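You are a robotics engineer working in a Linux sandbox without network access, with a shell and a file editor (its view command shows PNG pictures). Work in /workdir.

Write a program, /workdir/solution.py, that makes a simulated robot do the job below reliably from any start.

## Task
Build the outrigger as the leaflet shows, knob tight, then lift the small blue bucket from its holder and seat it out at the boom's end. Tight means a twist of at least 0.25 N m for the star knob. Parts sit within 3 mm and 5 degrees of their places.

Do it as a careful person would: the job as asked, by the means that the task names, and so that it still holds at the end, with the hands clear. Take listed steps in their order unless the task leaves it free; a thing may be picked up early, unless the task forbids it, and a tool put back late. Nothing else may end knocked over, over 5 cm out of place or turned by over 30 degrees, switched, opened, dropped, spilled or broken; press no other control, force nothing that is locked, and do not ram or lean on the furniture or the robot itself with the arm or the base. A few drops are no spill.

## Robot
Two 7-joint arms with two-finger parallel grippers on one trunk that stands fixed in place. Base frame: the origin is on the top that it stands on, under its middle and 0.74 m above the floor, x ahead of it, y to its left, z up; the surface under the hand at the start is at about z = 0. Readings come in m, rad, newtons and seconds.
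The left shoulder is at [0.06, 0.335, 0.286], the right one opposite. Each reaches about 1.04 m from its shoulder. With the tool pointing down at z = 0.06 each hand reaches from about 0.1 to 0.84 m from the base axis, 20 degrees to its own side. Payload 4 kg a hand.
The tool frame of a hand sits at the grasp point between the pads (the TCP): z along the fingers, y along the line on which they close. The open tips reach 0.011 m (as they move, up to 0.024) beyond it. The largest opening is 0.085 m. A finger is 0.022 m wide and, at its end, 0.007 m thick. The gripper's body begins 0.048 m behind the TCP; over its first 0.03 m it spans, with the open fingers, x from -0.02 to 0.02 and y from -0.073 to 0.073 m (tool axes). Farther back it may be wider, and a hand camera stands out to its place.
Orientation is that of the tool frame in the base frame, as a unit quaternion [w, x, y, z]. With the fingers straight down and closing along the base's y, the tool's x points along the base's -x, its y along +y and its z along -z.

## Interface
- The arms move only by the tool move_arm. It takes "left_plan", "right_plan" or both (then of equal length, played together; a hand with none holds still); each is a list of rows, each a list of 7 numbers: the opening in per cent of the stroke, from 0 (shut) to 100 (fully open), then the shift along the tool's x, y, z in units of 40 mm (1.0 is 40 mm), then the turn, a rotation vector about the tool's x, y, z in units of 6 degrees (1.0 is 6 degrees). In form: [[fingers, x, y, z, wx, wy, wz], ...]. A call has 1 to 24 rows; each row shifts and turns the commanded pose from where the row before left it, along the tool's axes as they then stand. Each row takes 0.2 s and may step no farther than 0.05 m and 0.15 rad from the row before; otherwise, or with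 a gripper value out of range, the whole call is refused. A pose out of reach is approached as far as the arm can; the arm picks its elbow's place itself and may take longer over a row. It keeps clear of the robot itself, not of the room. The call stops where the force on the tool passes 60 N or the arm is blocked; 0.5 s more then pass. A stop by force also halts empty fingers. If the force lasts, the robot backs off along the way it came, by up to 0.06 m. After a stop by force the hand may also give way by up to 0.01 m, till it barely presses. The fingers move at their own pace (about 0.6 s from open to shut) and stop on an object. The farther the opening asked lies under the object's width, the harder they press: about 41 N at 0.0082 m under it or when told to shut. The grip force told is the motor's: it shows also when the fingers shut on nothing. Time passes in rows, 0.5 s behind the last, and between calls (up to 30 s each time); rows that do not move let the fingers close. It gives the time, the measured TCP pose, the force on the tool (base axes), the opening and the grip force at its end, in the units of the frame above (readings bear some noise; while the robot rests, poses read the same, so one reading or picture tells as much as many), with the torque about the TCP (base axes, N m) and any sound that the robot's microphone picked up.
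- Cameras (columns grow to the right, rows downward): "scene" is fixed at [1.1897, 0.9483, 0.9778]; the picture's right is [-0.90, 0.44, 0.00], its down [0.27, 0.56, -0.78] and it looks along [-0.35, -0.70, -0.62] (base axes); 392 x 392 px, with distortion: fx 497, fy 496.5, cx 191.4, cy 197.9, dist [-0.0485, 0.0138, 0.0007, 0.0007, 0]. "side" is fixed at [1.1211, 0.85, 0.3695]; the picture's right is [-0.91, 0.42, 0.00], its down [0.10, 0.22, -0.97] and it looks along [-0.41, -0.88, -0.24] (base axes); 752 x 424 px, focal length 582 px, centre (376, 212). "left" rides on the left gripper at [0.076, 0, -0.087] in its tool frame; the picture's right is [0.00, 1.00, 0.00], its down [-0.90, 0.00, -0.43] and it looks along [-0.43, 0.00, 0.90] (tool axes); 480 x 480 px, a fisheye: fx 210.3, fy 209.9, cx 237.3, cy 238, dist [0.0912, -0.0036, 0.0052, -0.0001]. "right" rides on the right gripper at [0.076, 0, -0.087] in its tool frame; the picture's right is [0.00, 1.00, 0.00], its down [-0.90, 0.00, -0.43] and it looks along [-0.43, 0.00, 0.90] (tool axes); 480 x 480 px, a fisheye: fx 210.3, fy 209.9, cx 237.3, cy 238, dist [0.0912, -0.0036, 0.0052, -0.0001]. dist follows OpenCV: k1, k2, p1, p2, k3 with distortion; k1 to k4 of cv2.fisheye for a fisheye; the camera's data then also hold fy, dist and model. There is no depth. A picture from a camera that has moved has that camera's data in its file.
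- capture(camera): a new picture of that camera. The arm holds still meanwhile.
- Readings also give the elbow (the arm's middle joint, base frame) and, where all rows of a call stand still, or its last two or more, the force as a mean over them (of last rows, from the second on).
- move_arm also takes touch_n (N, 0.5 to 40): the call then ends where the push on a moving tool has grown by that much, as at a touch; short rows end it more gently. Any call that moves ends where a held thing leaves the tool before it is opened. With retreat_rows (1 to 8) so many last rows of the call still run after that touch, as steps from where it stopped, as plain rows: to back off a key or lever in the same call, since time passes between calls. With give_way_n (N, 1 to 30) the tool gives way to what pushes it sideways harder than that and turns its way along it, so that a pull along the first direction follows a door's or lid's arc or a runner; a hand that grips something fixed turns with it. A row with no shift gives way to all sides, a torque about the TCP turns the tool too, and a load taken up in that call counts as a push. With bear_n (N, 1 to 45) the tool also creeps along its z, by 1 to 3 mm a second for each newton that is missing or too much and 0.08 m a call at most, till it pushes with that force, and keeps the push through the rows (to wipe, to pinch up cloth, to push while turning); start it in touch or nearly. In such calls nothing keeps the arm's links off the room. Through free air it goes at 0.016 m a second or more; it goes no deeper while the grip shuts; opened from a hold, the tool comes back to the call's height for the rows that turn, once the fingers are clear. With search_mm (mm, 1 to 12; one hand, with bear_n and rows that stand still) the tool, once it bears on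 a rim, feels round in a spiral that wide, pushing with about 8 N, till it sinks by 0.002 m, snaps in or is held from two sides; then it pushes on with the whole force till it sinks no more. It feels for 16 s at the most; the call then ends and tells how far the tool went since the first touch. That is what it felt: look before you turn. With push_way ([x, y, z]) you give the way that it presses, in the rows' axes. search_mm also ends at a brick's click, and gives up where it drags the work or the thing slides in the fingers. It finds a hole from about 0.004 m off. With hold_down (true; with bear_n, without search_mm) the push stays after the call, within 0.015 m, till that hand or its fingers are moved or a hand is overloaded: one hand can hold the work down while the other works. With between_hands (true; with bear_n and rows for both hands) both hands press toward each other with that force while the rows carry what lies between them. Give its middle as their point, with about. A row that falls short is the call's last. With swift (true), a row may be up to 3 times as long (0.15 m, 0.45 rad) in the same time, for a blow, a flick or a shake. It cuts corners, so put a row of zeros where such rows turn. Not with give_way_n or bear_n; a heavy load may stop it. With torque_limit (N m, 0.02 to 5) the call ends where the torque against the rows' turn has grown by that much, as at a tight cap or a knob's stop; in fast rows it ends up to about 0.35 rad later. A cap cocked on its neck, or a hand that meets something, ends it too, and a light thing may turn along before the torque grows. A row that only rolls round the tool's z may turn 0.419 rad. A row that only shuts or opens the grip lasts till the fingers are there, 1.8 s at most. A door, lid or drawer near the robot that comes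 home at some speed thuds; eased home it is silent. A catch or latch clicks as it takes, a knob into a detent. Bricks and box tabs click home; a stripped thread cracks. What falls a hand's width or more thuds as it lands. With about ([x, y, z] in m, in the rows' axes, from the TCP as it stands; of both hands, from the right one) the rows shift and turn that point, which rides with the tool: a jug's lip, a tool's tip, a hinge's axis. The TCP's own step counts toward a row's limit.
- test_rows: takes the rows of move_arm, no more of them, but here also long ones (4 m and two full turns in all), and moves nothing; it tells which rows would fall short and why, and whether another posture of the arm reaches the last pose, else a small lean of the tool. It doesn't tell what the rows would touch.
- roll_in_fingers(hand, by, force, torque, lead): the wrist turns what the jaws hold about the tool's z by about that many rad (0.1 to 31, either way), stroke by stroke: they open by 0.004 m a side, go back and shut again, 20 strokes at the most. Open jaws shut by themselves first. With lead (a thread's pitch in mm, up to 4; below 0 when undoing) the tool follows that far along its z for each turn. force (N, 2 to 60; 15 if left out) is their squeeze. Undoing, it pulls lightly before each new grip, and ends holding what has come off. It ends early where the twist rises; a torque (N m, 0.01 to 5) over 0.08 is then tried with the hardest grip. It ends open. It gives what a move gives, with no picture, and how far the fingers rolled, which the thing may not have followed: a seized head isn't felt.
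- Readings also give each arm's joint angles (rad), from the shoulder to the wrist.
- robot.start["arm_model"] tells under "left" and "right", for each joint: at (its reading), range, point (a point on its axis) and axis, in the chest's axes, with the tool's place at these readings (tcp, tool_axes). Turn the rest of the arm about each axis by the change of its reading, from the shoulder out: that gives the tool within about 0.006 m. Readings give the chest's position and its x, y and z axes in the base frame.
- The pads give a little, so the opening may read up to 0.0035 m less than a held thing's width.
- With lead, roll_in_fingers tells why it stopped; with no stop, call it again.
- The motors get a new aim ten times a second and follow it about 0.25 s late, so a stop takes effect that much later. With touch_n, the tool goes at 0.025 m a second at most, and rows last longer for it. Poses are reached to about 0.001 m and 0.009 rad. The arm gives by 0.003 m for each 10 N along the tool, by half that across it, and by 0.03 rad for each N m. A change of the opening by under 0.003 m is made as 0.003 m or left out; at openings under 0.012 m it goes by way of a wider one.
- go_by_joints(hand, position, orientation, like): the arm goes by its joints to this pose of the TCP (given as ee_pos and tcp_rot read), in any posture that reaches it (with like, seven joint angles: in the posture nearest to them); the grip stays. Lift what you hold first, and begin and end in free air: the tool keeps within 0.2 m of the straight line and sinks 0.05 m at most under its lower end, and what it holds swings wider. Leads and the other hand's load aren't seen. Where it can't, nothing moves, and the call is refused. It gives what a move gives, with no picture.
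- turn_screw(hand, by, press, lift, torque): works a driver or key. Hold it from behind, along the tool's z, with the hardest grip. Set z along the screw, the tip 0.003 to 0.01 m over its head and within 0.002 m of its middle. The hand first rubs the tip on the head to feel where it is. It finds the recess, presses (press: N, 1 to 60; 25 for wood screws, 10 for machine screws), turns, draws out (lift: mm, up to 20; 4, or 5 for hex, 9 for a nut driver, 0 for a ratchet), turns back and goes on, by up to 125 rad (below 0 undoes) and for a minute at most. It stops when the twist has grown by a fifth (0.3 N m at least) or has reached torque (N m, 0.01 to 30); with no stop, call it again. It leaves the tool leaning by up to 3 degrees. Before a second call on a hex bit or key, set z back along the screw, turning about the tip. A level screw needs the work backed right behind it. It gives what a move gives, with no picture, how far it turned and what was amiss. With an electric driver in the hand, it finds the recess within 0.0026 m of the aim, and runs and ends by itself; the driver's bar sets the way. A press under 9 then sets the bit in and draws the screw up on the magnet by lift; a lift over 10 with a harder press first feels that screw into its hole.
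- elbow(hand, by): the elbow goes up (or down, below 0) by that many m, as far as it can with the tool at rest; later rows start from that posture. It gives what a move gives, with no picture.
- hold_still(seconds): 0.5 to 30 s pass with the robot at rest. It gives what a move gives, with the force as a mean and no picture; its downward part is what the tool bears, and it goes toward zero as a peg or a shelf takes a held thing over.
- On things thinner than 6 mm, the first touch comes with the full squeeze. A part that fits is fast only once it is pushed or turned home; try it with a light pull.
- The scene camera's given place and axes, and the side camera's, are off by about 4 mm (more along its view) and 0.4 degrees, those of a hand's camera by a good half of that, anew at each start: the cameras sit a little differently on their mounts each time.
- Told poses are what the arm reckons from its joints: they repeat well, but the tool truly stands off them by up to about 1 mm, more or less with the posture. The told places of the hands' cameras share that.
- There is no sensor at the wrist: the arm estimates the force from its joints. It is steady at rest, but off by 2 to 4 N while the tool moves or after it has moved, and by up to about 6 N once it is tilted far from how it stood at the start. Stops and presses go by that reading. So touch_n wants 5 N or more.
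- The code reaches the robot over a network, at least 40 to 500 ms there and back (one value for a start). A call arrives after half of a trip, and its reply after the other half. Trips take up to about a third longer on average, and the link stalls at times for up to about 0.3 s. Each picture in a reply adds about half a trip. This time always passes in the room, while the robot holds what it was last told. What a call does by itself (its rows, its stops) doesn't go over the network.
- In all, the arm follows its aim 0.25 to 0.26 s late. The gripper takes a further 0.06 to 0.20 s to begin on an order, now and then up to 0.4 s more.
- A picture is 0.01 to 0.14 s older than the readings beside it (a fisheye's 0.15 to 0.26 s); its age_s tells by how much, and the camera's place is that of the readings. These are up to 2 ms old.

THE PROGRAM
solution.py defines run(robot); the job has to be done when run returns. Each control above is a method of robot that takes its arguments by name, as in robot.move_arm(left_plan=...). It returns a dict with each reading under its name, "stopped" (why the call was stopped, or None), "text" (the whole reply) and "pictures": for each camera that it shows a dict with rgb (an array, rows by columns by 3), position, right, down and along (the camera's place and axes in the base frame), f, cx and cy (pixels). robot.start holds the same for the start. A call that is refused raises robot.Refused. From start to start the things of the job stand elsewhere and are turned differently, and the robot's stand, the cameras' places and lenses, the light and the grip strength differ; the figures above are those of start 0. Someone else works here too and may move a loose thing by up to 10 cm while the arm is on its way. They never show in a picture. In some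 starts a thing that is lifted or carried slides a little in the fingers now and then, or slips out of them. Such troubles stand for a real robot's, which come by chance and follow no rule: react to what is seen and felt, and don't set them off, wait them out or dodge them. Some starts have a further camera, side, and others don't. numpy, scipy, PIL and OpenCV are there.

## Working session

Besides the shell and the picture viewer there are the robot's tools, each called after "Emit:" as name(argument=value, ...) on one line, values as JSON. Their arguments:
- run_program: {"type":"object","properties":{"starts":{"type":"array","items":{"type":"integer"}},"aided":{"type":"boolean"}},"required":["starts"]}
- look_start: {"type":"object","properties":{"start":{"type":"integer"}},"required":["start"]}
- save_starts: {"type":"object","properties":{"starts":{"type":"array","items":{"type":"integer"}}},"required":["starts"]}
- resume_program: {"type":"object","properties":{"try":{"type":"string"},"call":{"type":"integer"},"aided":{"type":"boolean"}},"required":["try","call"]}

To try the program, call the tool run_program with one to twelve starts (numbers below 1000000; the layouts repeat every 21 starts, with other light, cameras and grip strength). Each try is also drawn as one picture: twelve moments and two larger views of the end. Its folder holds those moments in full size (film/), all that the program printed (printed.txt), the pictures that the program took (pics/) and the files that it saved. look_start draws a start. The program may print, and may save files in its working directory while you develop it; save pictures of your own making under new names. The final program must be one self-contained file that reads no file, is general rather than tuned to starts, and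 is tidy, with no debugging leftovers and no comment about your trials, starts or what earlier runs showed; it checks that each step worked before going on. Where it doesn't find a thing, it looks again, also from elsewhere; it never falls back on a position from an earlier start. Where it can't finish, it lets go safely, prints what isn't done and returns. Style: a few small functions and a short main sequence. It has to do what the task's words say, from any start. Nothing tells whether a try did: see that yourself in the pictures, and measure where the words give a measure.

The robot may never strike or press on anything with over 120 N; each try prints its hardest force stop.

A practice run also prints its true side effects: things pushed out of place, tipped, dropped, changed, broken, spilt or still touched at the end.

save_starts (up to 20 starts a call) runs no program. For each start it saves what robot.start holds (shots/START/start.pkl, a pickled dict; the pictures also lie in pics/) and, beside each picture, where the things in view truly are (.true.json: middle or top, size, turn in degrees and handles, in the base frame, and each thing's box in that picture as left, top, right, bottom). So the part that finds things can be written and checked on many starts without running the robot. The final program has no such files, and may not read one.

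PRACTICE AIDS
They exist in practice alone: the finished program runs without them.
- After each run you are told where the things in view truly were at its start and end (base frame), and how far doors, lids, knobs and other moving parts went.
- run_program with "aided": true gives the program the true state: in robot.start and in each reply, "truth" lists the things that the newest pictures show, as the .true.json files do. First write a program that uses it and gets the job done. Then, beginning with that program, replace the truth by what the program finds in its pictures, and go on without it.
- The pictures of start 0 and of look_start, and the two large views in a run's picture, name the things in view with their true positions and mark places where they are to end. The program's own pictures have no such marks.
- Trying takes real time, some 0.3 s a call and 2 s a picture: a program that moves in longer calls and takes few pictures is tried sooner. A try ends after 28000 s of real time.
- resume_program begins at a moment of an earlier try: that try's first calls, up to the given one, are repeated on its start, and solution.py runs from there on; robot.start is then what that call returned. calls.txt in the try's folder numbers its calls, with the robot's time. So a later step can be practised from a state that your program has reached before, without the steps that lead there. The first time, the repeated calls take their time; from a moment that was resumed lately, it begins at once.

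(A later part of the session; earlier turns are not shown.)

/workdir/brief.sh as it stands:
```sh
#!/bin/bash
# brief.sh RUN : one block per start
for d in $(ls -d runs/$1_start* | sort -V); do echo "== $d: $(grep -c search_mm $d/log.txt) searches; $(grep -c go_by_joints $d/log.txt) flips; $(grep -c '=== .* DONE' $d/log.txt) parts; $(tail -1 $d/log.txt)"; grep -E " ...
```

Emit:
run_program(starts=[170,175,181,190,196,203,211,217,224,233,238,246], aided=true)

```text
start 170: the program ran to its end; ended at 1732 s after 558 calls; force stops 0; side effects: og knob on the floor; picture: runs/032_start170/film.png
truly, at the start (base frame, m): riser block middle [0.527, 0.1, 0.016], turned 137.0 degrees; boom middle [0.632, 0.121, 0.013], turned 134.0 degrees; carrier cross middle [0.173, 0.174, 0.024], turned 124.0 degrees; small bucket middle [0.734, -0.201, 0.082], turned 132.0 degrees; guide sleeve middle [0.307, 0.373, 0.039], turned -77.0 degrees; guide sleeve middle [0.467, 0.251, 0.029], turned -11.0 degrees; guide sleeve middle [0.424, 0.05, 0.029], turned -127.0 degrees; guide sleeve middle [0.27, 0.085, 0.029], turned -41.0 degrees; star knob middle [0.833, -0.105, 0.009], turned -83.0 degrees; outrigger leaflet middle [0.331, -0.301, 0.133], turned 120.0 degrees; peg strip middle [0.344, 0.336, 0.013], turned 125.0 degrees
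truly, at the end (base frame, m): riser block middle [0.513, -0.081, 0.028], turned -45.0 degrees; boom middle [0.463, -0.032, 0.057], turned 135.0 degrees; carrier cross middle [0.173, 0.174, 0.024], turned 124.0 degrees; small bucket middle [0.734, -0.201, 0.082], turned 132.0 degrees; guide sleeve middle [0.307, 0.373, 0.039], turned -77.0 degrees; guide sleeve middle [0.467, 0.251, 0.029], turned -11.0 degrees; guide sleeve middle [0.524, 0.066, 0.029], turned -117.0 degrees; guide sleeve middle [0.27, 0.085, 0.029], turned -41.0 degrees; star knob middle [0.825, 2.053, -0.72], turned -14.0 degrees; small bucket handle middle [0.774, -0.164, 0.109], turned to -25.0 degrees (shut -25.0, open 205.0); small bucket holder middle [0.734, -0.201, 0.03], turned 132.0 degrees; peg strip middle [0.344, 0.336, 0.013], turned 125.0 degrees; outrigger leaflet middle [0.331, -0.301, 0.133], turned 120.0 degrees
truly, parts that move: small bucket handle turns from -25 (shut) to 205 (open) degrees: -25 at the start, -25 to -25 on the way, -25 at the end
Looking again: the riser is not where it was.
Looking again: the held thing left the tool.
Looking again: the held thing left the tool.
Looking again: dropped on purpose.
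Looking again: no knob was found.
Looking again: no knob was found.
Looking again: no knob was found.
Looking again: no knob was found.
Stopped: no knob was found. Not done: knob, cross, sleeve, sleeve, sleeve, sleeve, bucket.

start 175: the program ran to its end; ended at 842 s after 232 calls; force stops 0; side effects: none; picture: runs/032_start175/film.png
truly, at the start (base frame, m): riser block middle [0.711, -0.28, 0.016], turned 80.0 degrees; boom middle [0.783, -0.136, 0.013], turned 90.0 degrees; carrier cross middle [0.585, 0.184, 0.024], turned 150.0 degrees; small bucket middle [0.622, -0.496, 0.082], turned 97.0 degrees; guide sleeve middle [0.551, -0.042, 0.029], turned 111.0 degrees; guide sleeve middle [0.713, -0.039, 0.029], turned -97.0 degrees; guide sleeve middle [0.591, 0.01, 0.029], turned 29.0 degrees; guide sleeve middle [0.511, -0.098, 0.029], turned 165.0 degrees; star knob middle [0.76, -0.455, 0.009], turned -86.0 degrees; outrigger leaflet middle [0.339, -0.24, 0.133], turned 82.0 degrees; small bucket handle middle [0.676, -0.489, 0.109], turned to -25.0 degrees (shut -25.0, open 205.0); peg strip middle [0.78, 0.16, 0.013], turned 90.0 degrees; small bucket holder middle [0.622, -0.496, 0.03], turned 97.0 degrees
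truly, at the end (base frame, m): riser block middle [0.605, -0.219, 0.028], turned 90.0 degrees; boom middle [0.605, -0.15, 0.056], turned 90.0 degrees; carrier cross middle [0.585, 0.184, 0.024], turned 150.0 degrees; small bucket middle [0.622, -0.496, 0.082], turned 97.0 degrees; guide sleeve middle [0.551, -0.042, 0.029], turned 111.0 degrees; guide sleeve middle [0.713, -0.039, 0.029], turned -97.0 degrees; guide sleeve middle [0.524, 0.054, 0.029], turned 28.0 degrees; guide sleeve middle [0.511, -0.098, 0.029], turned 165.0 degrees; star knob middle [0.605, -0.265, 0.065], turned -73.0 degrees; small bucket handle middle [0.676, -0.489, 0.109], turned to -25.0 degrees (shut -25.0, open 205.0); outrigger leaflet middle [0.339, -0.24, 0.133], turned 82.0 degrees; small bucket holder middle [0.622, -0.496, 0.03], turned 97.0 degrees; calculator middle [0.31, 0.35, 0.01], turned 104.0 degrees
truly, parts that move: small bucket handle turns from -25 (shut) to 205 (open) degrees: -25 at the start, -25 to -25 on the way, -25 at the end; light switch rocker turns from -7 (shut) to 7 (open) degrees: 7 at the start, 7 to 7 on the way, 7 at the end
Looking again: dropped on purpose.
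Looking again: dropped on purpose.
Stopped: enough. Not done: cross, sleeve, sleeve, sleeve, sleeve, bucket.

start 181: the program ran to its end; ended at 589 s after 247 calls; force stops 0; side effects: og knob on the floor; picture: runs/032_start181/film.png
truly, at the start (base frame, m): riser block middle [0.634, -0.075, 0.016], turned -40.0 degrees; boom middle [0.826, -0.167, 0.013], turned 86.0 degrees; carrier cross middle [0.613, 0.303, 0.024], turned -107.0 degrees; small bucket middle [0.717, -0.488, 0.082], turned 54.0 degrees; guide sleeve middle [0.744, -0.149, 0.029], turned 148.0 degrees; guide sleeve middle [0.743, -0.034, 0.029], turned -169.0 degrees; guide sleeve middle [0.51, 0.126, 0.029], turned 110.0 degrees; guide sleeve middle [0.611, 0.048, 0.029], turned 154.0 degrees; star knob middle [0.734, -0.285, 0.009], turned -52.0 degrees; outrigger leaflet middle [0.385, -0.213, 0.133], turned 103.0 degrees; calculator middle [0.31, 0.35, 0.01], turned 104.0 degrees; small bucket handle middle [0.761, -0.52, 0.109], turned to -25.0 degrees (shut -25.0, open 205.0); small bucket holder middle [0.717, -0.488, 0.03], turned 54.0 degrees
truly, at the end (base frame, m): riser block middle [0.605, -0.22, 0.028], turned -90.0 degrees; boom middle [0.605, -0.15, 0.057], turned 90.0 degrees; carrier cross middle [0.613, 0.303, 0.024], turned -107.0 degrees; small bucket middle [0.717, -0.488, 0.082], turned 54.0 degrees; guide sleeve middle [0.744, -0.149, 0.029], turned 148.0 degrees; guide sleeve middle [0.743, -0.034, 0.029], turned -169.0 degrees; guide sleeve middle [0.51, 0.126, 0.029], turned 110.0 degrees; guide sleeve middle [0.611, 0.048, 0.029], turned 154.0 degrees; star knob middle [-0.851, -0.393, -0.72], turned -6.0 degrees; small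 bucket handle middle [0.761, -0.52, 0.109], turned to -25.0 degrees (shut -25.0, open 205.0); small bucket holder middle [0.717, -0.488, 0.03], turned 54.0 degrees; outrigger leaflet middle [0.385, -0.213, 0.133], turned 103.0 degrees
truly, parts that move: small bucket handle turns from -25 (shut) to 205 (open) degrees: -25 at the start, -25 to -25 on the way, -25 at the end
Looking again: dropped on purpose.
Looking again: no knob was found.
Looking again: no knob was found.
Looking again: no knob was found.
Looking again: no knob was found.
Stopped: no knob was found. Not done: knob, cross, sleeve, sleeve, sleeve, sleeve, bucket.

start 190: the program ran to its end; ended at 1041 s after 311 calls; force stops 0; side effects: none; picture: runs/032_start190/film.png
truly, at the start (base frame, m): riser block middle [0.632, -0.059, 0.016], turned 128.0 degrees; boom middle [0.661, 0.068, 0.013], turned 133.0 degrees; carrier cross middle [0.284, 0.168, 0.024], turned -170.0 degrees; small bucket middle [0.652, -0.339, 0.082], turned 98.0 degrees; guide sleeve middle [0.415, -0.09, 0.029], turned -68.0 degrees; guide sleeve middle [0.49, -0.075, 0.041], turned 132.0 degrees; guide sleeve middle [0.106, 0.236, 0.029], turned -6.0 degrees; guide sleeve middle [0.532, 0.261, 0.029], turned 147.0 degrees; star knob middle [0.821, -0.14, 0.009], turned -116.0 degrees; outrigger leaflet middle [0.295, -0.201, 0.133], turned 136.0 degrees; peg strip middle [0.368, 0.311, 0.013], turned 135.0 degrees; small bucket handle middle [0.705, -0.331, 0.109], turned to -25.0 degrees (shut -25.0, open 205.0); small bucket holder middle [0.652, -0.339, 0.03], turned 98.0 degrees
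truly, at the end (base frame, m): riser block middle [0.513, -0.081, 0.028], turned 135.0 degrees; boom middle [0.463, -0.032, 0.056], turned 135.0 degrees; carrier cross middle [0.329, 0.106, 0.024], turned -178.0 degrees; small bucket middle [0.652, -0.339, 0.082], turned 98.0 degrees; guide sleeve middle [0.415, -0.09, 0.029], turned -68.0 degrees; guide sleeve middle [0.533, 0.053, 0.029], turned 62.0 degrees; guide sleeve middle [0.106, 0.236, 0.029], turned -6.0 degrees; guide sleeve middle [0.532, 0.261, 0.029], turned 147.0 degrees; star knob middle [0.544, -0.113, 0.065], turned -149.0 degrees; peg strip middle [0.368, 0.311, 0.013], turned 135.0 degrees; outrigger leaflet middle [0.295, -0.201, 0.133], turned 136.0 degrees; calculator middle [-0.099, 0.113, 0.01], turned 149.0 degrees
truly, parts that move: small bucket handle turns from -25 (shut) to 205 (open) degrees: -25 at the start, -25 to -25 on the way, -25 at the end; light switch rocker turns from -7 (shut) to 7 (open) degrees: 7 at the start, 7 to 7 on the way, 7 at the end
Looking again: dropped on purpose.
Looking again: there is no clear way for the right arm.
Looking again: there is no clear way for the left arm.
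Looking again: there is no clear way for the left arm.
Looking again: there is no clear way for the right arm.
Stopped: there is no clear way for the right arm. Not done: cross, sleeve, sleeve, sleeve, sleeve, bucket.

start 196: the program ran to its end; ended at 953 s after 296 calls; force stops 0; side effects: none; picture: runs/032_start196/film.png
truly, at the start (base frame, m): riser block middle [0.711, -0.28, 0.016], turned 80.0 degrees; boom middle [0.783, -0.136, 0.013], turned 90.0 degrees; carrier cross middle [0.585, 0.184, 0.024], turned 150.0 degrees; small bucket middle [0.622, -0.496, 0.082], turned 97.0 degrees; guide sleeve middle [0.551, -0.042, 0.029], turned 111.0 degrees; guide sleeve middle [0.713, -0.039, 0.029], turned -97.0 degrees; guide sleeve middle [0.591, 0.01, 0.029], turned 29.0 degrees; guide sleeve middle [0.511, -0.098, 0.029], turned 165.0 degrees; star knob middle [0.76, -0.455, 0.009], turned -86.0 degrees; outrigger leaflet middle [0.339, -0.24, 0.133], turned 82.0 degrees; small bucket handle middle [0.676, -0.489, 0.109], turned to -25.0 degrees (shut -25.0, open 205.0); calculator middle [0.31, 0.35, 0.01], turned 104.0 degrees; small bucket holder middle [0.622, -0.496, 0.03], turned 97.0 degrees
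truly, at the end (base frame, m): riser block middle [0.605, -0.219, 0.028], turned 90.0 degrees; boom middle [0.605, -0.15, 0.056], turned 90.0 degrees; carrier cross middle [0.605, -0.015, 0.08], turned 180.0 degrees; small bucket middle [0.622, -0.496, 0.082], turned 97.0 degrees; guide sleeve middle [0.452, 0.028, 0.029], turned 123.0 degrees; guide sleeve middle [0.713, -0.039, 0.029], turned -97.0 degrees; guide sleeve middle [0.495, 0.122, 0.008], turned -107.0 degrees; guide sleeve middle [0.511, -0.098, 0.029], turned 165.0 degrees; star knob middle [0.605, -0.265, 0.065], turned -101.0 degrees; outrigger leaflet middle [0.339, -0.24, 0.133], turned 82.0 degrees; peg strip middle [0.78, 0.16, 0.013], turned 90.0 degrees; small bucket handle middle [0.676, -0.489, 0.109], turned to -25.0 degrees (shut -25.0, open 205.0)
truly, parts that move: small bucket handle turns from -25 (shut) to 205 (open) degrees: -25 at the start, -25 to -25 on the way, -25 at the end; light switch rocker turns from -7 (shut) to 7 (open) degrees: 7 at the start, 7 to 7 on the way, 7 at the end
Looking again: dropped on purpose.
Looking again: dropped on purpose.
Looking again: there is no clear way for the left arm.
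Looking again: there is no clear way for the right arm.
Stopped: enough. Not done: sleeve, sleeve, sleeve, sleeve, bucket.

start 203: the program ran to its end; ended at 947 s after 281 calls; force stops 0; side effects: none; picture: runs/032_start203/film.png
truly, at the start (base frame, m): riser block middle [0.609, -0.023, 0.016], turned -53.0 degrees; boom middle [0.615, 0.084, 0.013], turned 136.0 degrees; carrier cross middle [0.175, 0.097, 0.024], turned -43.0 degrees; small bucket middle [0.692, -0.26, 0.082], turned 137.0 degrees; guide sleeve middle [0.652, 0.111, 0.029], turned -97.0 degrees; guide sleeve middle [0.463, 0.203, 0.029], turned -108.0 degrees; guide sleeve middle [0.261, 0.336, 0.029], turned 93.0 degrees; guide sleeve middle [0.378, -0.012, 0.029], turned -75.0 degrees; star knob middle [0.796, -0.104, 0.009], turned 179.0 degrees; outrigger leaflet middle [0.345, -0.263, 0.133], turned 123.0 degrees; small bucket handle middle [0.729, -0.221, 0.109], turned to -25.0 degrees (shut -25.0, open 205.0); peg strip middle [0.368, 0.311, 0.013], turned 135.0 degrees; small bucket holder middle [0.692, -0.26, 0.03], turned 137.0 degrees
truly, at the end (base frame, m): riser block middle [0.513, -0.081, 0.028], turned -45.0 degrees; boom middle [0.463, -0.031, 0.056], turned 135.0 degrees; carrier cross middle [0.368, 0.065, 0.08], turned -45.0 degrees; small bucket middle [0.692, -0.26, 0.082], turned 137.0 degrees; guide sleeve middle [0.652, 0.111, 0.029], turned -97.0 degrees; guide sleeve middle [0.463, 0.203, 0.029], turned -108.0 degrees; guide sleeve middle [0.261, 0.336, 0.029], turned 93.0 degrees; guide sleeve middle [0.378, -0.012, 0.029], turned -75.0 degrees; star knob middle [0.544, -0.113, 0.065], turned 154.0 degrees; small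 bucket handle middle [0.729, -0.221, 0.109], turned to -25.0 degrees (shut -25.0, open 205.0); small bucket holder middle [0.692, -0.26, 0.03], turned 137.0 degrees; outrigger leaflet middle [0.345, -0.263, 0.133], turned 123.0 degrees; light switch rocker middle [0.944, -0.449, 0.453], turned to 7.0 degrees (shut -7.0, open 7.0); mug middle [0.615, -0.601, 0.048], turned -25.0 degrees
truly, parts that move: small bucket handle turns from -25 (shut) to 205 (open) degrees: -25 at the start, -25 to -25 on the way, -25 at the end; light switch rocker turns from -7 (shut) to 7 (open) degrees: 7 at the start, 7 to 7 on the way, 7 at the end
Looking again: the boom is not in the fingers.
Looking again: the held thing left the tool.
Looking again: the held thing left the tool.
Looking again: the knob lies askew in the fingers.
Looking again: dropped on purpose.
Stopped: enough. Not done: sleeve, sleeve, sleeve, sleeve, bucket.

start 211: the program ran to its end; ended at 1006 s after 284 calls; force stops 0; side effects: none; picture: runs/032_start211/film.png
truly, at the start (base frame, m): riser block middle [0.632, -0.06, 0.016], turned 128.0 degrees; boom middle [0.661, 0.068, 0.013], turned 133.0 degrees; carrier cross middle [0.284, 0.168, 0.024], turned -170.0 degrees; small bucket middle [0.652, -0.339, 0.082], turned 98.0 degrees; guide sleeve middle [0.415, -0.09, 0.029], turned -68.0 degrees; guide sleeve middle [0.49, -0.075, 0.041], turned 132.0 degrees; guide sleeve middle [0.106, 0.236, 0.029], turned -6.0 degrees; guide sleeve middle [0.532, 0.261, 0.029], turned 147.0 degrees; star knob middle [0.821, -0.14, 0.009], turned -116.0 degrees; outrigger leaflet middle [0.295, -0.201, 0.133], turned 136.0 degrees; peg strip middle [0.368, 0.311, 0.013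], turned 135.0 degrees; small bucket handle middle [0.705, -0.331, 0.109], turned to -25.0 degrees (shut -25.0, open 205.0); small bucket holder middle [0.652, -0.339, 0.03], turned 98.0 degrees
truly, at the end (base frame, m): riser block middle [0.512, -0.081, 0.028], turned 135.0 degrees; boom middle [0.463, -0.031, 0.056], turned 135.0 degrees; carrier cross middle [0.368, 0.064, 0.08], turned 135.0 degrees; small bucket middle [0.652, -0.339, 0.082], turned 98.0 degrees; guide sleeve middle [0.42, 0.011, 0.099], turned -42.0 degrees; guide sleeve middle [0.315, 0.117, 0.099], turned 26.0 degrees; guide sleeve middle [0.315, 0.012, 0.099], turned -51.0 degrees; guide sleeve middle [0.42, 0.116, 0.099], turned 119.0 degrees; star knob middle [0.544, -0.113, 0.065], turned -154.0 degrees; outrigger leaflet middle [0.295, -0.201, 0.133], turned 136.0 degrees; peg strip middle [0.368, 0.311, 0.013], turned 135.0 degrees
truly, parts that move: small bucket handle turns from -25 (shut) to 205 (open) degrees: -25 at the start, -25 to -25 on the way, -25 at the end; light switch rocker turns from -7 (shut) to 7 (open) degrees: 7 at the start, 7 to 7 on the way, 7 at the end
Looking again: dropped on purpose.
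Looking again: dropped on purpose.
Looking again: there is no clear way for the right arm.
Stopped: enough. Not done: bucket.

start 217: the program ran to its end; ended at 1802 s after 639 calls; force stops 0; side effects: none; picture: runs/032_start217/film.png
truly, at the start (base frame, m): riser block middle [0.711, -0.28, 0.016], turned 80.0 degrees; boom middle [0.783, -0.136, 0.013], turned 90.0 degrees; carrier cross middle [0.585, 0.184, 0.024], turned 150.0 degrees; small bucket middle [0.622, -0.496, 0.082], turned 97.0 degrees; guide sleeve middle [0.551, -0.042, 0.029], turned 111.0 degrees; guide sleeve middle [0.713, -0.039, 0.029], turned -97.0 degrees; guide sleeve middle [0.591, 0.01, 0.029], turned 29.0 degrees; guide sleeve middle [0.511, -0.098, 0.029], turned 165.0 degrees; star knob middle [0.76, -0.455, 0.009], turned -86.0 degrees; outrigger leaflet middle [0.339, -0.24, 0.133], turned 82.0 degrees; small bucket handle middle [0.676, -0.489, 0.109], turned to -25.0 degrees (shut -25.0, open 205.0); small bucket holder middle [0.622, -0.496, 0.03], turned 97.0 degrees
truly, at the end (base frame, m): riser block middle [0.605, -0.219, 0.028], turned 90.0 degrees; boom middle [0.605, -0.15, 0.056], turned 90.0 degrees; carrier cross middle [0.605, -0.014, 0.08], turned 180.0 degrees; small bucket middle [0.622, -0.496, 0.082], turned 97.0 degrees; guide sleeve middle [0.577, 0.04, 0.008], turned 81.0 degrees; guide sleeve middle [0.532, -0.014, 0.099], turned -36.0 degrees; guide sleeve middle [0.615, 0.057, 0.008], turned 25.0 degrees; guide sleeve middle [0.606, 0.06, 0.099], turned -166.0 degrees; star knob middle [0.605, -0.265, 0.065], turned -109.0 degrees; peg strip middle [0.78, 0.16, 0.013], turned 90.0 degrees; outrigger leaflet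 middle [0.339, -0.24, 0.133], turned 82.0 degrees; calculator middle [0.31, 0.35, 0.01], turned 104.0 degrees
truly, parts that move: small bucket handle turns from -25 (shut) to 205 (open) degrees: -25 at the start, -25 to -25 on the way, -25 at the end; light switch rocker turns from -7 (shut) to 7 (open) degrees: 7 at the start, 7 to 7 on the way, 7 at the end
Looking again: dropped on purpose.
Looking again: dropped on purpose.
Looking again: the sleeve is not where it was.
Looking again: there is no clear way for the right arm.
Looking again: there is no way to bring the sleeve to its seat.
Looking again: the sleeve is not where it was.
Looking again: there is no way to bring the sleeve to its seat.
Stopped: there is no way to bring the sleeve to its seat. Not done: sleeve, sleeve, bucket.

start 224: the program ran to its end; ended at 1425 s after 475 calls; force stops 0; side effects: none; picture: runs/032_start224/film.png
truly, at the start (base frame, m): riser block middle [0.609, -0.023, 0.016], turned -53.0 degrees; boom middle [0.615, 0.084, 0.013], turned 136.0 degrees; carrier cross middle [0.175, 0.097, 0.024], turned -43.0 degrees; small bucket middle [0.692, -0.26, 0.082], turned 137.0 degrees; guide sleeve middle [0.652, 0.111, 0.029], turned -97.0 degrees; guide sleeve middle [0.463, 0.203, 0.029], turned -108.0 degrees; guide sleeve middle [0.261, 0.336, 0.029], turned 93.0 degrees; guide sleeve middle [0.378, -0.012, 0.029], turned -75.0 degrees; star knob middle [0.796, -0.104, 0.009], turned 179.0 degrees; peg strip middle [0.368, 0.311, 0.013], turned 135.0 degrees; outrigger leaflet middle [0.345, -0.263, 0.133], turned 123.0 degrees
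truly, at the end (base frame, m): riser block middle [0.512, -0.081, 0.028], turned -45.0 degrees; boom middle [0.464, -0.032, 0.056], turned 135.0 degrees; carrier cross middle [0.369, 0.064, 0.08], turned -135.0 degrees; small bucket middle [0.692, -0.26, 0.082], turned 137.0 degrees; guide sleeve middle [0.402, 0.143, 0.008], turned -132.0 degrees; guide sleeve middle [0.316, 0.116, 0.099], turned -99.0 degrees; guide sleeve middle [0.421, 0.012, 0.099], turned 47.0 degrees; guide sleeve middle [0.316, 0.012, 0.099], turned -166.0 degrees; star knob middle [0.544, -0.113, 0.065], turned 144.0 degrees; peg strip middle [0.368, 0.311, 0.013], turned 135.0 degrees; outrigger leaflet middle [0.345, -0.263, 0.133], turned 123.0 degrees
truly, parts that move: small bucket handle turns from -25 (shut) to 205 (open) degrees: -25 at the start, -25 to -25 on the way, -25 at the end; light switch rocker turns from -7 (shut) to 7 (open) degrees: 7 at the start, 7 to 7 on the way, 7 at the end
Looking again: the cross is not where it was.
Looking again: dropped on purpose.
Looking again: dropped on purpose.
Looking again: the sleeve lies askew in the fingers.
Looking again: the sleeve lies askew in the fingers.
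Looking again: the sleeve lies askew in the fingers.
Looking again: the sleeve lies askew in the fingers.
Looking again: there is no clear way for the right arm.
Stopped: there is no clear way for the right arm. Not done: sleeve, bucket.

start 233: the program ran to its end; ended at 1461 s after 485 calls; force stops 0; side effects: og bucket is still touched; picture: runs/032_start233/film.png
truly, at the start (base frame, m): riser block middle [0.527, 0.1, 0.016], turned 137.0 degrees; boom middle [0.632, 0.121, 0.013], turned 134.0 degrees; carrier cross middle [0.173, 0.174, 0.024], turned 124.0 degrees; small bucket middle [0.734, -0.201, 0.082], turned 132.0 degrees; guide sleeve middle [0.307, 0.373, 0.039], turned -77.0 degrees; guide sleeve middle [0.467, 0.251, 0.029], turned -11.0 degrees; guide sleeve middle [0.424, 0.05, 0.029], turned -127.0 degrees; guide sleeve middle [0.27, 0.085, 0.029], turned -41.0 degrees; star knob middle [0.833, -0.105, 0.009], turned -83.0 degrees; peg strip middle [0.344, 0.336, 0.013], turned 125.0 degrees; outrigger leaflet middle [0.331, -0.302, 0.133], turned 120.0 degrees
truly, at the end (base frame, m): riser block middle [0.513, -0.082, 0.028], turned 135.0 degrees; boom middle [0.464, -0.032, 0.056], turned 135.0 degrees; carrier cross middle [0.369, 0.063, 0.081], turned 45.0 degrees; small bucket middle [0.326, 0.068, 0.179], turned -145.0 degrees; guide sleeve middle [0.315, 0.01, 0.096], turned -143.0 degrees; guide sleeve middle [0.42, 0.114, 0.104], turned -21.0 degrees; guide sleeve middle [0.316, 0.116, 0.1], turned -120.0 degrees; guide sleeve middle [0.419, 0.01, 0.1], turned -48.0 degrees; star knob middle [0.544, -0.113, 0.065], turned 174.0 degrees; small bucket handle middle [0.291, 0.117, 0.173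], turned to -25.0 degrees (shut -25.0, open 205.0); outrigger leaflet middle [0.331, -0.302, 0.133], turned 120.0 degrees; peg strip middle [0.344, 0.336, 0.013], turned 125.0 degrees
truly, parts that move: small bucket handle turns from -25 (shut) to 205 (open) degrees: -25 at the start, -25 to -21.9 on the way, -25 at the end; light switch rocker turns from -7 (shut) to 7 (open) degrees: 7 at the start, 7 to 7 on the way, 7 at the end
Looking again: the held thing left the tool.
Looking again: dropped on purpose.
Looking again: dropped on purpose.
Looking again: no bucket was found.
Looking again: no bucket was found.
Looking again: no bucket was found.
Stopped: no bucket was found. Not done: bucket.

start 238: the program ran to its end; ended at 693 s after 241 calls; force stops 0; side effects: none; picture: runs/032_start238/film.png
truly, at the start (base frame, m): riser block middle [0.711, -0.28, 0.016], turned 80.0 degrees; boom middle [0.783, -0.136, 0.013], turned 90.0 degrees; carrier cross middle [0.585, 0.184, 0.024], turned 150.0 degrees; small bucket middle [0.622, -0.496, 0.082], turned 97.0 degrees; guide sleeve middle [0.551, -0.042, 0.029], turned 111.0 degrees; guide sleeve middle [0.713, -0.039, 0.029], turned -97.0 degrees; guide sleeve middle [0.591, 0.01, 0.029], turned 29.0 degrees; guide sleeve middle [0.511, -0.098, 0.029], turned 165.0 degrees; star knob middle [0.76, -0.455, 0.009], turned -86.0 degrees; outrigger leaflet middle [0.339, -0.24, 0.133], turned 82.0 degrees; small bucket handle middle [0.676, -0.489, 0.109], turned to -25.0 degrees (shut -25.0, open 205.0); small bucket holder middle [0.622, -0.496, 0.03], turned 97.0 degrees
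truly, at the end (base frame, m): riser block middle [0.605, -0.219, 0.028], turned 90.0 degrees; boom middle [0.606, -0.149, 0.056], turned 90.0 degrees; carrier cross middle [0.607, -0.014, 0.08], turned -180.0 degrees; small bucket middle [0.619, -0.498, 0.082], turned 96.0 degrees; guide sleeve middle [0.607, -0.088, 0.099], turned 102.0 degrees; guide sleeve middle [0.681, -0.014, 0.099], turned -37.0 degrees; guide sleeve middle [0.606, 0.06, 0.099], turned 29.0 degrees; guide sleeve middle [0.533, -0.014, 0.099], turned 166.0 degrees; star knob middle [0.605, -0.265, 0.065], turned -110.0 degrees; small bucket handle middle [0.674, -0.492, 0.109], turned to -25.0 degrees (shut -25.0, open 205.0); small bucket holder middle [0.622, -0.496, 0.03], turned 97.0 degrees; mug middle [0.31, -0.66, 0.048], turned -70.0 degrees; light switch rocker middle [0.65, -0.785, 0.453], turned to 7.0 degrees (shut -7.0, open 7.0); outrigger leaflet middle [0.339, -0.24, 0.133], turned 82.0 degrees
truly, parts that move: small bucket handle turns from -25 (shut) to 205 (open) degrees: -25 at the start, -25 to -25 on the way, -25 at the end; light switch rocker turns from -7 (shut) to 7 (open) degrees: 7 at the start, 7 to 7 on the way, 7 at the end
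Looking again: dropped on purpose.
le "/workdir/wrap.py", line 32, in g
    try: r=f(*a,**k)
           ~^^^^^^^^
  File "/workdir/src/h_job.py", line 178, in set_aside
    plan = plan_move(bench.arms, thing, spots, 0.01, obstacles)
  File "/workdir/src/f_plan.py", line 178, in plan_move
    picks, best, least = thing.pose @ aspects @ np.array([[grasp.pose] for grasp in ways]), None, np.inf
                         ~~~~~~~~~~~~~~~~~~~~~^~~~~~~~~~~~~~~~~~~~~~~~~~~~~~~~~~~~~~~~~~~~
ValueError: matmul: Input operand 1 has a mismatch in its core dimension 0, with gufunc signature (n?,k),(k,m?)->(n?,m?) (size 0 is different from 4)

start 246: the program ran to its end; ended at 631 s after 199 calls; force stops 0; side effects: none; picture: runs/032_start246/film.png
truly, at the start (base frame, m): riser block middle [0.544, -0.163, 0.016], turned -92.0 degrees; boom middle [0.396, -0.378, 0.013], turned 1.0 degrees; carrier cross middle [0.837, -0.115, 0.024], turned 97.0 degrees; small bucket middle [0.107, -0.181, 0.082], turned 2.0 degrees; guide sleeve middle [0.679, -0.21, 0.029], turned 170.0 degrees; guide sleeve middle [0.436, -0.259, 0.029], turned -32.0 degrees; guide sleeve middle [0.671, -0.123, 0.029], turned 82.0 degrees; guide sleeve middle [0.721, -0.388, 0.029], turned -156.0 degrees; star knob middle [0.366, -0.234, 0.009], turned 156.0 degrees; outrigger leaflet middle [0.466, 0.098, 0.133], turned 16.0 degrees; peg strip middle [0.71, -0.33, 0.013], turned 0.0 degrees
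truly, at the end (base frame, m): riser block middle [0.331, -0.155, 0.028], turned 0.0 degrees; boom middle [0.4, -0.155, 0.056], turned 0.0 degrees; carrier cross middle [0.535, -0.155, 0.08], turned 180.0 degrees; small bucket middle [0.108, -0.179, 0.082], turned 3.0 degrees; guide sleeve middle [0.535, -0.229, 0.099], turned 171.0 degrees; guide sleeve middle [0.536, -0.082, 0.099], turned -12.0 degrees; guide sleeve middle [0.461, -0.155, 0.099], turned 81.0 degrees; guide sleeve middle [0.609, -0.156, 0.099], turned -136.0 degrees; star knob middle [0.285, -0.155, 0.065], turned 128.0 degrees; small bucket handle middle [0.111, -0.234, 0.109], turned to -25.0 degrees (shut -25.0, open 205.0); small bucket holder middle [0.107, -0.181, 0.03], turned 2.0 degrees; outrigger leaflet middle [0.466, 0.098, 0.133], turned 16.0 degrees
truly, parts that move: small bucket handle turns from -25 (shut) to 205 (open) degrees: -25 at the start, -25 to -25 on the way, -25 at the end
Looking again: dropped on purpose.
le "/workdir/wrap.py", line 32, in g
    try: r=f(*a,**k)
           ~^^^^^^^^
  File "/workdir/src/h_job.py", line 178, in set_aside
    plan = plan_move(bench.arms, thing, spots, 0.01, obstacles)
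  File "/workdir/src/f_plan.py", line 178, in plan_move
    picks, best, least = thing.pose @ aspects @ np.array([[grasp.pose] for grasp in ways]), None, np.inf
                         ~~~~~~~~~~~~~~~~~~~~~^~~~~~~~~~~~~~~~~~~~~~~~~~~~~~~~~~~~~~~~~~~~
ValueError: matmul: Input operand 1 has a mismatch in its core dimension 0, with gufunc signature (n?,k),(k,m?)->(n?,m?) (size 0 is different from 4)
```

```bash
cd /workdir && ./brief.sh 032 14
```

```text
== runs/032_start170: 0 searches; 0 flips; 2 parts; END calls 558 t 1731 wall 1369
fit_part TROUBLE the riser is not where it was
fallen[4] riser 3 0.90 [ 206 -141 16] tilt 0 slopes [ 0 -0] up TRUE tilt 0 err [-0 1 0]
fallen[5] riser 3 0.85 [ 206 -141 16] tilt 0 slopes [ 0 -0] up TRUE tilt 0 err [-0 1 0]
fit_part TROUBLE the held thing left the tool
fallen[10] riser 3 0.93 [204 -81 18] tilt 90 slopes [ 0 90] T TRUE tilt 90 err [0 1 0]
fallen[11] riser 3 0.83 [204 -80 18] tilt 90 slopes [ 0 90] T TRUE tilt 90 err [-0 1 0]
hand_over === riser [ 14.42 0.48 0.3 -26.71 9.66 37.61] [-13.46 0.51 0.26 45.08 22.75 -32.13] 
fallen[16] riser 3 1.00 [ 60 -122 16] tilt 0 slopes [-0 0] up TRUE tilt 180 err [0 0 0]
fit_part TROUBLE the held thing left the tool
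fallen[29] boom 3 0.94 [ 59 -227 6] tilt 0 slopes [ 0 -0] up TRUE tilt 0 err [-0 1 -1]
fallen[30] boom 3 1.01 [ 59 -228 6] tilt 0 slopes [-0 -0] up TRUE tilt 0 err [ 1 2 -0]
DROP 1 knob at row 16/19 from [ -46.9 -5.1 113 0 0 -172.3]
fallen[44] knob 3 0.27 [-79 251 16] tilt 45 slopes [-33 -27] T TRUE tilt 90 err [ -434 -2367 735]
fallen[46] knob 3 0.65 [-257 83 119] tilt 107 slopes [22 61] T TRUE tilt 90 err [ -190 -2374 839]
== runs/032_start175: 0 searches; 0 flips; 3 parts; END calls 232 t 842 wall 844
DROP 1 knob at row 14/19 from [-65.6 -24.6 144.5 0.2 0.1 -38 ]
fallen[22] knob 3 1.05 [-140 -90 9] tilt 180 slopes [-0 -0] T TRUE tilt 180 err [ 0 0 -0]
fallen[23] knob 3 0.88 [-140 -89 9] tilt 180 slopes [-0 0] T TRUE tilt 180 err [ 0 1 -0]
hand_over === knob [ -8.4 0.4 0.28 -56.6 39.27 32.33] [-23.19 0.61 0.28 131.51 42.21 27.97] 
fallen[27] knob 3 0.91 [-85 124 9] tilt 0 slopes [-0 0] up TRUE tilt 0 err [0 1 0]
DROP 2 knob at row 8/12 from [-57.9 35.7 112.6 0.2 -0 -30.2]
fallen[31] knob 3 0.88 [25 60 12] tilt 16 slopes [14 -8] T TRUE tilt 13 err [ 1 1 -1]
fallen[32] knob 3 0.76 [26 60 12] tilt 13 slopes [ 3 -13] T TRUE tilt 13 err [0 1 0]
fallen[36] knob 3 0.87 [-29 96 9] tilt 0 slopes [-0 0] up TRUE tilt 0 err [-0 0 0]
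== runs/032_start181: 0 searches; 0 flips; 2 parts; END calls 247 t 589 wall 624
DROP 1 knob at row 10/12 from [-45 -0 112 0 0 -85]
fallen[18] knob 3 0.29 [-129 148 121] tilt 80 slopes [-71 -16] T TRUE tilt 90 err [1308 44 841]
fallen[19] knob 3 0.46 [ 57 208 101] tilt 35 slopes [ 14 -31] T TRUE tilt 90 err [1249 231 821]
fallen[20] knob 3 0.30 [-13 318 63] tilt 97 slopes [-9 79] T TRUE tilt 90 err [1139 160 783]
fit_part TROUBLE no knob was found
fit_part TROUBLE no knob was found
fit_part TROUBLE no knob was found
fit_part TROUBLE no knob was found
fit_part TROUBLE no knob was found
== runs/032_start190: 0 searches; 0 flips; 3 parts; END calls 311 t 1041 wall 945
DROP 1 cross at row 14/20 from [ 236.4 -8.4 113 -0 0.1 -166.9]
fallen[23] cross 3 0.86 [259 0 7] tilt 0 slopes [-0 -0] up TRUE tilt 0 err [ 0 -0 0]
fallen[24] cross 3 0.85 [259 -0 7] tilt 0 slopes [-0 0] up TRUE tilt 0 err [ 0 -1 -0]
fit_part TROUBLE there is no clear way for the right arm
fit_part TROUBLE there is no clear way for the left arm
fit_part TROUBLE there is no clear way for the left arm
fit_part TROUBLE there is no clear way for the right arm
fit_part TROUBLE there is no clear way for the right arm
== runs/032_start196: 0 searches; 0 flips; 4 parts; END calls 296 t 953 wall 927
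DROP 1 cross at row 14/16 from [204.2 1.1 102 0 0 0 ]
fallen[31] cross 3 0.88 [206 72 44] tilt 27 slopes [27 -0] T TRUE tilt 27 err [ 0 0 -1]
fallen[32] cross 3 0.90 [205 72 44] tilt 27 slopes [-27 0] T TRUE tilt 27 err [ 0 -0 -1]
fallen[37] cross 3 0.78 [360 69 7] tilt 0 slopes [ 0 -0] up TRUE tilt 0 err [ 0 -0 0]
DROP 2 cross at row 9/14 from [252.3 16.7 113.2 0.1 0 -80.9]
fallen[41] cross 3 0.76 [241 49 7] tilt 0 slopes [0 0] up TRUE tilt 0 err [-1 1 0]
fallen[42] cross 3 0.83 [241 49 7] tilt 0 slopes [-0 -0] up TRUE tilt 0 err [-0 0 -0]
fit_part TROUBLE there is no clear way for the left arm
fit_part TROUBLE there is no clear way for the right arm
== runs/032_start203: 1 searches; 0 flips; 3 parts; END calls 281 t 947 wall 897
fit_part TROUBLE the boom is not in the fingers
fallen[8] boom 3 1.05 [ 44 -184 6] tilt 0 slopes [ 0 -0] up TRUE tilt 0 err [-0 -0 -1]
fallen[9] boom 3 1.03 [ 44 -184 6] tilt 0 slopes [0 0] up TRUE tilt 0 err [-0 -0 -1]
fit_part TROUBLE the held thing left the tool
fallen[13] boom 3 1.05 [ 45 -184 6] tilt 0 slopes [-0 -0] up TRUE tilt 0 err [-1 -1 -1]
fallen[14] boom 3 1.03 [ 45 -184 6] tilt 0 slopes [-0 -0] up TRUE tilt 0 err [-1 -0 -1]
fit_part TROUBLE the held thing left the tool
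fallen[23] knob 3 0.95 [-216 -182 9] tilt 0 slopes [-0 0] up TRUE tilt 0 err [-2 0 -0]
fallen[24] knob 3 0.88 [-217 -182 9] tilt 0 slopes [-0 -0] up TRUE tilt 0 err [-1 0 -0]
fit_part TROUBLE the knob lies askew in the fingers
DROP 1 cross at row 13/15 from [205.3 -1.1 101.9 0 -0 -90.3]
survey fmt TypeError("can't multiply sequence by non-int of type 'numpy.bool'") 
== runs/032_start211: 0 searches; 0 flips; 8 parts; END calls 284 t 1006 wall 945
DROP 1 sleeve at row 7/11 from [108 -39.7 120.4 -0 -0.1 135.7]
DROP 2 sleeve at row 5/9 from [ 111.3 -34.8 114.3 -0.1 -0.2 -133.7]
fit_part TROUBLE there is no clear way for the right arm
== runs/032_start217: 0 searches; 0 flips; 6 parts; END calls 639 t 1802 wall 1675
DROP 1 sleeve at row 8/9 from [279.2 -0.6 129 0 0 -90 ]
fallen[39] sleeve 3 0.59 [ 41 193 21] tilt 49 slopes [15 46] T TRUE tilt 0 err [-99 -81 -8]
fallen[40] sleeve 3 0.62 [268 4 20] tilt 116 slopes [58 18] T TRUE tilt 90 err [-10 -7 12]
DROP 2 sleeve at row 10/12 from [ 278.5 7.4 127.9 0 0 -109 ]
fallen[50] sleeve 3 0.60 [261 28 8] tilt 90 slopes [90 0] T TRUE tilt 90 err [ 0 0 -0]
fallen[51] sleeve 3 0.66 [261 28 8] tilt 90 slopes [-90 0] T TRUE tilt 90 err [-0 0 -0]
fallen[52] sleeve 3 0.55 [277 -10 8] tilt 90 slopes [-90 0] T TRUE tilt 90 err [-0 1 -0]
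fallen[53] sleeve 3 0.52 [276 -10 8] tilt 90 slopes [90 -0] T TRUE tilt 90 err [-0 -0 -0]
fallen[58] sleeve 3 0.51 [ 69 188 24] tilt 49 slopes [ 38 -27] T TRUE tilt 0 err [-94 -53 -5]
fallen[59] sleeve 3 0.48 [286 4 8] tilt 90 slopes [-90 0] T TRUE tilt 90 err [-14 9 -0]
fallen[60] sleeve 3 0.58 [260 28 8] tilt 90 slopes [ 0 -90] T TRUE tilt 90 err [ 0 -0 -0]
fallen[61] sleeve 3 0.66 [261 28 8] tilt 90 slopes [-0 90] T TRUE tilt 90 err [-0 0 -0]
set_aside TROUBLE the sleeve is not where it was
fit_part TROUBLE the sleeve is not where it was
== runs/032_start224: 1 searches; 0 flips; 7 parts; END calls 475 t 1425 wall 1233
fit_part TROUBLE the cross is not where it was
fallen[18] cross 3 0.84 [401 70 7] tilt 0 slopes [-0 0] up TRUE tilt 0 err [-1 -0 0]
fallen[19] cross 3 0.78 [400 70 7] tilt 0 slopes [ 0 -0] up TRUE tilt 0 err [-0 -0 0]
DROP 1 sleeve at row 14/20 from [ 197 -50.7 122.4 0.1 0 -146.2]
DROP 2 sleeve at row 8/14 from [ 249 -74.8 118.4 0.5 -0.1 -154.1]
set_aside TROUBLE the sleeve lies askew in the fingers
fit_part TROUBLE the sleeve lies askew in the fingers
set_aside TROUBLE the sleeve lies askew in the fingers
fit_part TROUBLE the sleeve lies askew in the fingers
set_aside TROUBLE the sleeve lies askew in the fingers
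fit_part TROUBLE the sleeve lies askew in the fingers
set_aside TROUBLE the sleeve lies askew in the fingers
fit_part TROUBLE the sleeve lies askew in the fingers
set_aside TROUBLE there is no clear way for the right arm
== runs/032_start233: 0 searches; 0 flips; 8 parts; END calls 485 t 1461 wall 1256
fit_part TROUBLE the held thing left the tool
fallen[14] boom 3 1.05 [ 59 -225 6] tilt 0 slopes [ 0 -0] up TRUE tilt 0 err [ 0 -0 -1]
fallen[15] boom 3 1.05 [ 59 -225 6] tilt 0 slopes [-0 0] up TRUE tilt 0 err [ 0 -0 -0]
DROP 1 bucket at row 3/7 from [-241 -70 51.1 0.1 -0 -3.4]
fallen[58] bucket 3 0.99 [-240 -68 42] tilt 0 slopes [-0 0] T TRUE tilt 0 err [-0 1 3]
fallen[59] bucket 3 0.97 [-242 -68 38] tilt 1 slopes [-0 1] T TRUE tilt 0 err [ 0 -0 -1]
fallen[63] bucket 3 1.04 [323 134 25] tilt 0 slopes [0 0] up TRUE tilt 0 err [-0 0 -0]
DROP 2 bucket at row 13/18 from [237 32.1 157.8 0.2 -0.2 11.6]
fallen[67] bucket 3 0.23 [231 40 93] tilt 90 slopes [-90 -0] T TRUE tilt 55 err [-32 30 -65]
fallen[68] bucket 3 0.17 [202 38 108] tilt 62 slopes [-50 26] T TRUE tilt 34 err [ 43 1 -48]
fit_part TROUBLE no bucket was found
fit_part TROUBLE no bucket was found
fit_part TROUBLE no bucket was found
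fit_part TROUBLE no bucket was found
== runs/032_start238: 1 searches; 0 flips; 8 parts; END calls 241 t 693 wall 704
DROP 1 bucket at row 4/7 from [-276.1 -18.1 63.4 -0.4 -0.1 6.5]
fallen[55] bucket 3 0.92 [-278 -14 38] tilt 1 slopes [-0 -1] T TRUE tilt 0 err [-0 2 -1]
fallen[56] bucket 3 0.98 [-277 -14 253] tilt 180 slopes [0 0] T TRUE tilt 0 err [ 0 3 128]
ValueError: matmul: Input operand 1 has a mismatch in its core dimension 0, with gufunc signature (n?,k),(k,m?)->(n?,m?) (size 0 i
== runs/032_start246: 1 searches; 0 flips; 8 parts; END calls 199 t 631 wall 673
DROP 1 bucket at row 4/7 from [-222.2 -26.8 63.8 -0.4 0 2.3]
fallen[43] bucket 3 0.89 [-222 -25 38] tilt 0 slopes [-0 -0] T TRUE tilt 0 err [ 0 -1 -1]
fallen[44] bucket 3 0.97 [-221 -24 254] tilt 179 slopes [ 1 -0] T TRUE tilt 0 err [ 1 0 129]
ValueError: matmul: Input operand 1 has a mismatch in its core dimension 0, with gufunc signature (n?,k),(k,m?)->(n?,m?) (size 0 i
```

```bash
cd /workdir && for s in 190 196 211; do echo == $s; grep -m1 -B9 -A1 "no clear way" runs/032_start$s/log.txt | cut -c1-210; done; echo; grep -E "^survey|^set_aside|^plan_|TROUBLE|TRUE" runs/032_start217/log.txt | tail -32 | sed 's/.*knob\*[^;]*;//; s/leaflet.*holder[^;]*;//' | cut -c1-260
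```

```text
== 190
TRUE [([259.7, -0.2, 24.1], [0.0, 0.048], -178.0)] FOUND 1
plan_step cross right cost 0.2 pick [ 62.5    0.49   0.03 -60.63   0.     0.  ] place [  56.99    0.51    0.08 -102.19    0.     -0.  ] [0.1s]
  #153 t614 move_arm {'right_plan': 16} p[283.9 100.9  77.3] F[ 1.9 -0.1  2.4] w42.4  
refit[25] cross share 0.80 moved [-0.   0.8 -0.  -0.   0.   0.2] at [ 259.8   -0.6    0.1    0.    -0.  -132.9] ERR [ 0.  -0.4 -0. ]
  #155 t616 move_arm {'right_plan': 7} p[283.9 101.1  52.4] F[ 0.7 -0.5  2.4] w42.4  
  #156 t618 move_arm {'right_plan': 7, 'touch_n': 10} p[283.9 101.2  27.5] F[ 2.3 -0.2  0.9] w42.4  
  #157 t620 move_arm {'right_plan': 4} p[283.9 101.1  27.5] F[ 2.2 -0.6  1. ] w24.0  
  #158 t623 move_arm {'right_plan': 7} p[283.8 101.1  47.5] F[ 2.9 -1.6 -0.1] w24.0  
hold[26] cross moved [ 0.3  0.3 -0.9 -0.  -0.2  0.3] w 24.0 ERR [ 0.   0.1 -0.5]
fit_part TROUBLE there is no clear way for the right arm
  #160 t626 move_arm {'right_plan': 7, 'touch_n': 8} p[284.1 101.9  27.3] F[ 2.6 -2.6  2.4] w24.0 stopped in row 5 (right hand): TOUCH 
== 196
plan_step cross left cost 0.0 pick [-34.14   0.55   0.03  31.38  -0.    -0.  ] place [-28.89   0.62   0.08 -61.28   0.     0.  ] [0.0s]
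  #221 t767 move_arm {'right_plan': 21} p[ 422.2 -329.2  341.7] F[ 0.5  0.8 -0.9] w42.4  
  #222 t771 move_arm {'left_plan': 16} p[512.7  23.1  78. ] F[-0.3 -2.   1.6] w42.4  
refit[44] cross share 0.85 moved [0.5 0.4 0.  0.  0.  0. ] at [241.3  49.1   0.1   0.    0.   -2.6] ERR [ 0.5  0.9 -0. ]
  #224 t774 move_arm {'left_plan': 7} p[512.3  23.7  52.2] F[-1.3 -0.6 -0.1] w42.4  
  #225 t776 move_arm {'left_plan': 7, 'touch_n': 10} p[512.6  23.7  26.6] F[ 0.  -1.6  1.8] w42.4  
  #226 t778 move_arm {'left_plan': 4} p[512.3  23.4  26.5] F[ 0.8 -0.2  0.9] w24.0  
  #227 t781 move_arm {'left_plan': 7} p[512.4  23.   46.6] F[-1.2 -0.1 -1.7] w24.0  
hold[45] cross moved [-0.  -0.1 -0.  -0.1  0.6 -0. ] w 24.0 ERR [ 0.2  0.6 -0.7]
fit_part TROUBLE there is no clear way for the left arm
  #229 t784 move_arm {'left_plan': 7, 'touch_n': 8} p[512.3  23.2  26.4] F[-1.  -1.2  1.3] w24.0 stopped in row 6 (left hand): TOUCH 
== 211
refit[45] cross share 0.85 moved [-0.5 -0.1  0.   0.   0.   1. ] at [ 205.     0.5   56.     0.    -0.  -179.3] ERR [ 1.1 -0.1 -0.2]
  #237 t834 move_arm {'left_plan': 7, 'touch_n': 12} p[322.7 100.4 164.1] F[-0.2  0.6 -2.6] w16.1  
  #238 t837 move_arm {'left_plan': 8, 'touch_n': 8} p[322.9 100.5 123.1] F[0.9 1.2 0.1] w16.1  
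  #239 t839 move_arm {'left_plan': 4} p[322.9 100.4 123.1] F[ 0.8  0.8 -1. ] w33.9  
  #240 t841 move_arm {'left_plan': 7} p[322.8 100.4 148.3] F[-0.2  0.3 -2.7] w33.9  
  #241 t844 move_arm {'left_plan': 8} p[322.3 100.8 178. ] F[-0.3  0.6 -2. ] w33.9  
refit[46] sleeve share 0.99 moved [ 0.6 -0.6 -0.  -0.  -0.   0. ] at [279.7   0.6  70.   -0.   -0.  -19.3] ERR [ 1.4 -0.9 -0.1]
fit_part === sleeve DONE [279.7   0.6  70.   -0.   -0.  -19.3] [43.2s]
plan_step sleeve right cost 1.8 pick [ 69.05   0.58   0.06 100.99 -30.     0.  ] place [ 74.24   0.34   0.13 -69.71 -30.     0.  ] [0.1s]
fit_part TROUBLE there is no clear way for the right arm
  #243 t868 move_arm {'left_plan': 7} p[322.4 100.9 200.3] F[ 0.3  1.1 -1.9] w33.9  

fallen[98] sleeve 3 views share 0.64 [260.  28.   8.] tilt 90 slopes [90.  0.] T TRUE tilt 90 err [ 0.  0. -0.]
fallen[99] sleeve 3 views share 0.67 [260.  28.   8.] tilt 90 slopes [90. -0.] T TRUE tilt 90 err [ 0.  1. -0.]
fallen[104] sleeve 3 views share 0.65 [260.  28.   8.] tilt 90 slopes [-0. 90.] T TRUE tilt 90 err [ 0.  0. -0.]
fallen[105] sleeve 3 views share 0.66 [260.  28.   8.] tilt 90 slopes [-90.  -0.] T TRUE tilt 90 err [-0.  1. -0.]
 boom* [70, 0, 44, 0]; riser* [0, 0, 12, 0]; sleeve* [280, -1, 70, -60]; sleeve* [206, 73, 70, -30];  strip [380, -175, 0, 0]; sleeve [264, 56, 8, -75]T [135.5s]
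plan_step none [0.0s]
plan_handover none [0.4s]
set_aside sleeve False [3.7s]
fit_part TROUBLE there is no way to bring the sleeve to its seat
fallen[113] sleeve 3 views share 0.63 [260.  27.   8.] tilt 90 slopes [-90.  -0.] T TRUE tilt 90 err [ 1.  1. -0.]
fallen[114] sleeve 3 views share 0.68 [260.  28.   8.] tilt 90 slopes [ -0. -90.] T TRUE tilt 90 err [-0.  1. -0.]
fallen[119] sleeve 3 views share 0.57 [276. -10.   8.] tilt 90 slopes [ 0. 90.] T TRUE tilt 90 err [-1. -0. -0.]
fallen[120] sleeve 3 views share 0.50 [277. -10.   8.] tilt 90 slopes [ 0. 90.] T TRUE tilt 90 err [-1. -0. -0.]
 boom* [70, 0, 44, 0]; riser* [0, 0, 12, 0]; sleeve* [280, -1, 70, -60]; sleeve* [206, 73, 70, -30];  strip [380, -175, 0, 0]; sleeve [267, 70, 8, -76]L [138.2s]
plan_step sleeve right cost 6.9 pick [ 61.35   0.47   0.02 -70.39 -55.     0.  ] place [  7.89   0.68   0.13 -57.81  35.     0.  ] [0.1s]
set_aside TROUBLE the sleeve is not where it was
fit_part TROUBLE the sleeve is not where it was
fallen[129] sleeve 3 views share 0.59 [260.  27.   8.] tilt 90 slopes [-90.  -0.] T TRUE tilt 90 err [ 0.  0. -0.]
fallen[130] sleeve 3 views share 0.68 [260.  28.   8.] tilt 90 slopes [90. -0.] T TRUE tilt 90 err [-0.  1. -0.]
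fallen[135] sleeve 3 views share 0.47 [259.  28.   8.] tilt 90 slopes [-90.   0.] T TRUE tilt 90 err [-0. -0. -0.]
fallen[136] sleeve 3 views share 0.68 [260.  28.   8.] tilt 90 slopes [-90.  -0.] T TRUE tilt 90 err [-0.  1. -0.]
 boom* [70, 0, 44, 0]; riser* [0, 0, 12, 0]; sleeve* [280, -1, 70, -60]; sleeve* [206, 73, 70, -30];  strip [380, -175, 0, 0]; sleeve [250, -22, 8, 19]L; sleeve [256, -1, 8, 63]T [187.1s]
plan_step none [0.5s]
set_aside sleeve False [3.1s]
plan_handover none [0.4s]
set_aside sleeve False [2.9s]
fit_part TROUBLE there is no way to bring the sleeve to its seat
 boom* [70, 0, 44, 0]; riser* [0, 0, 12, 0]; sleeve* [280, -1, 70, -60]; sleeve* [206, 73, 70, -30];  strip [380, -174, 0, 0]; sleeve [265, 57, 8, -76]L; sleeve [249, -22, 8, 19]L [34.6s]
plan_step none [1.0s]
set_aside sleeve False [2.5s]
set_aside sleeve False [2.3s]
fit_part TROUBLE there is no way to bring the sleeve to its seat
```

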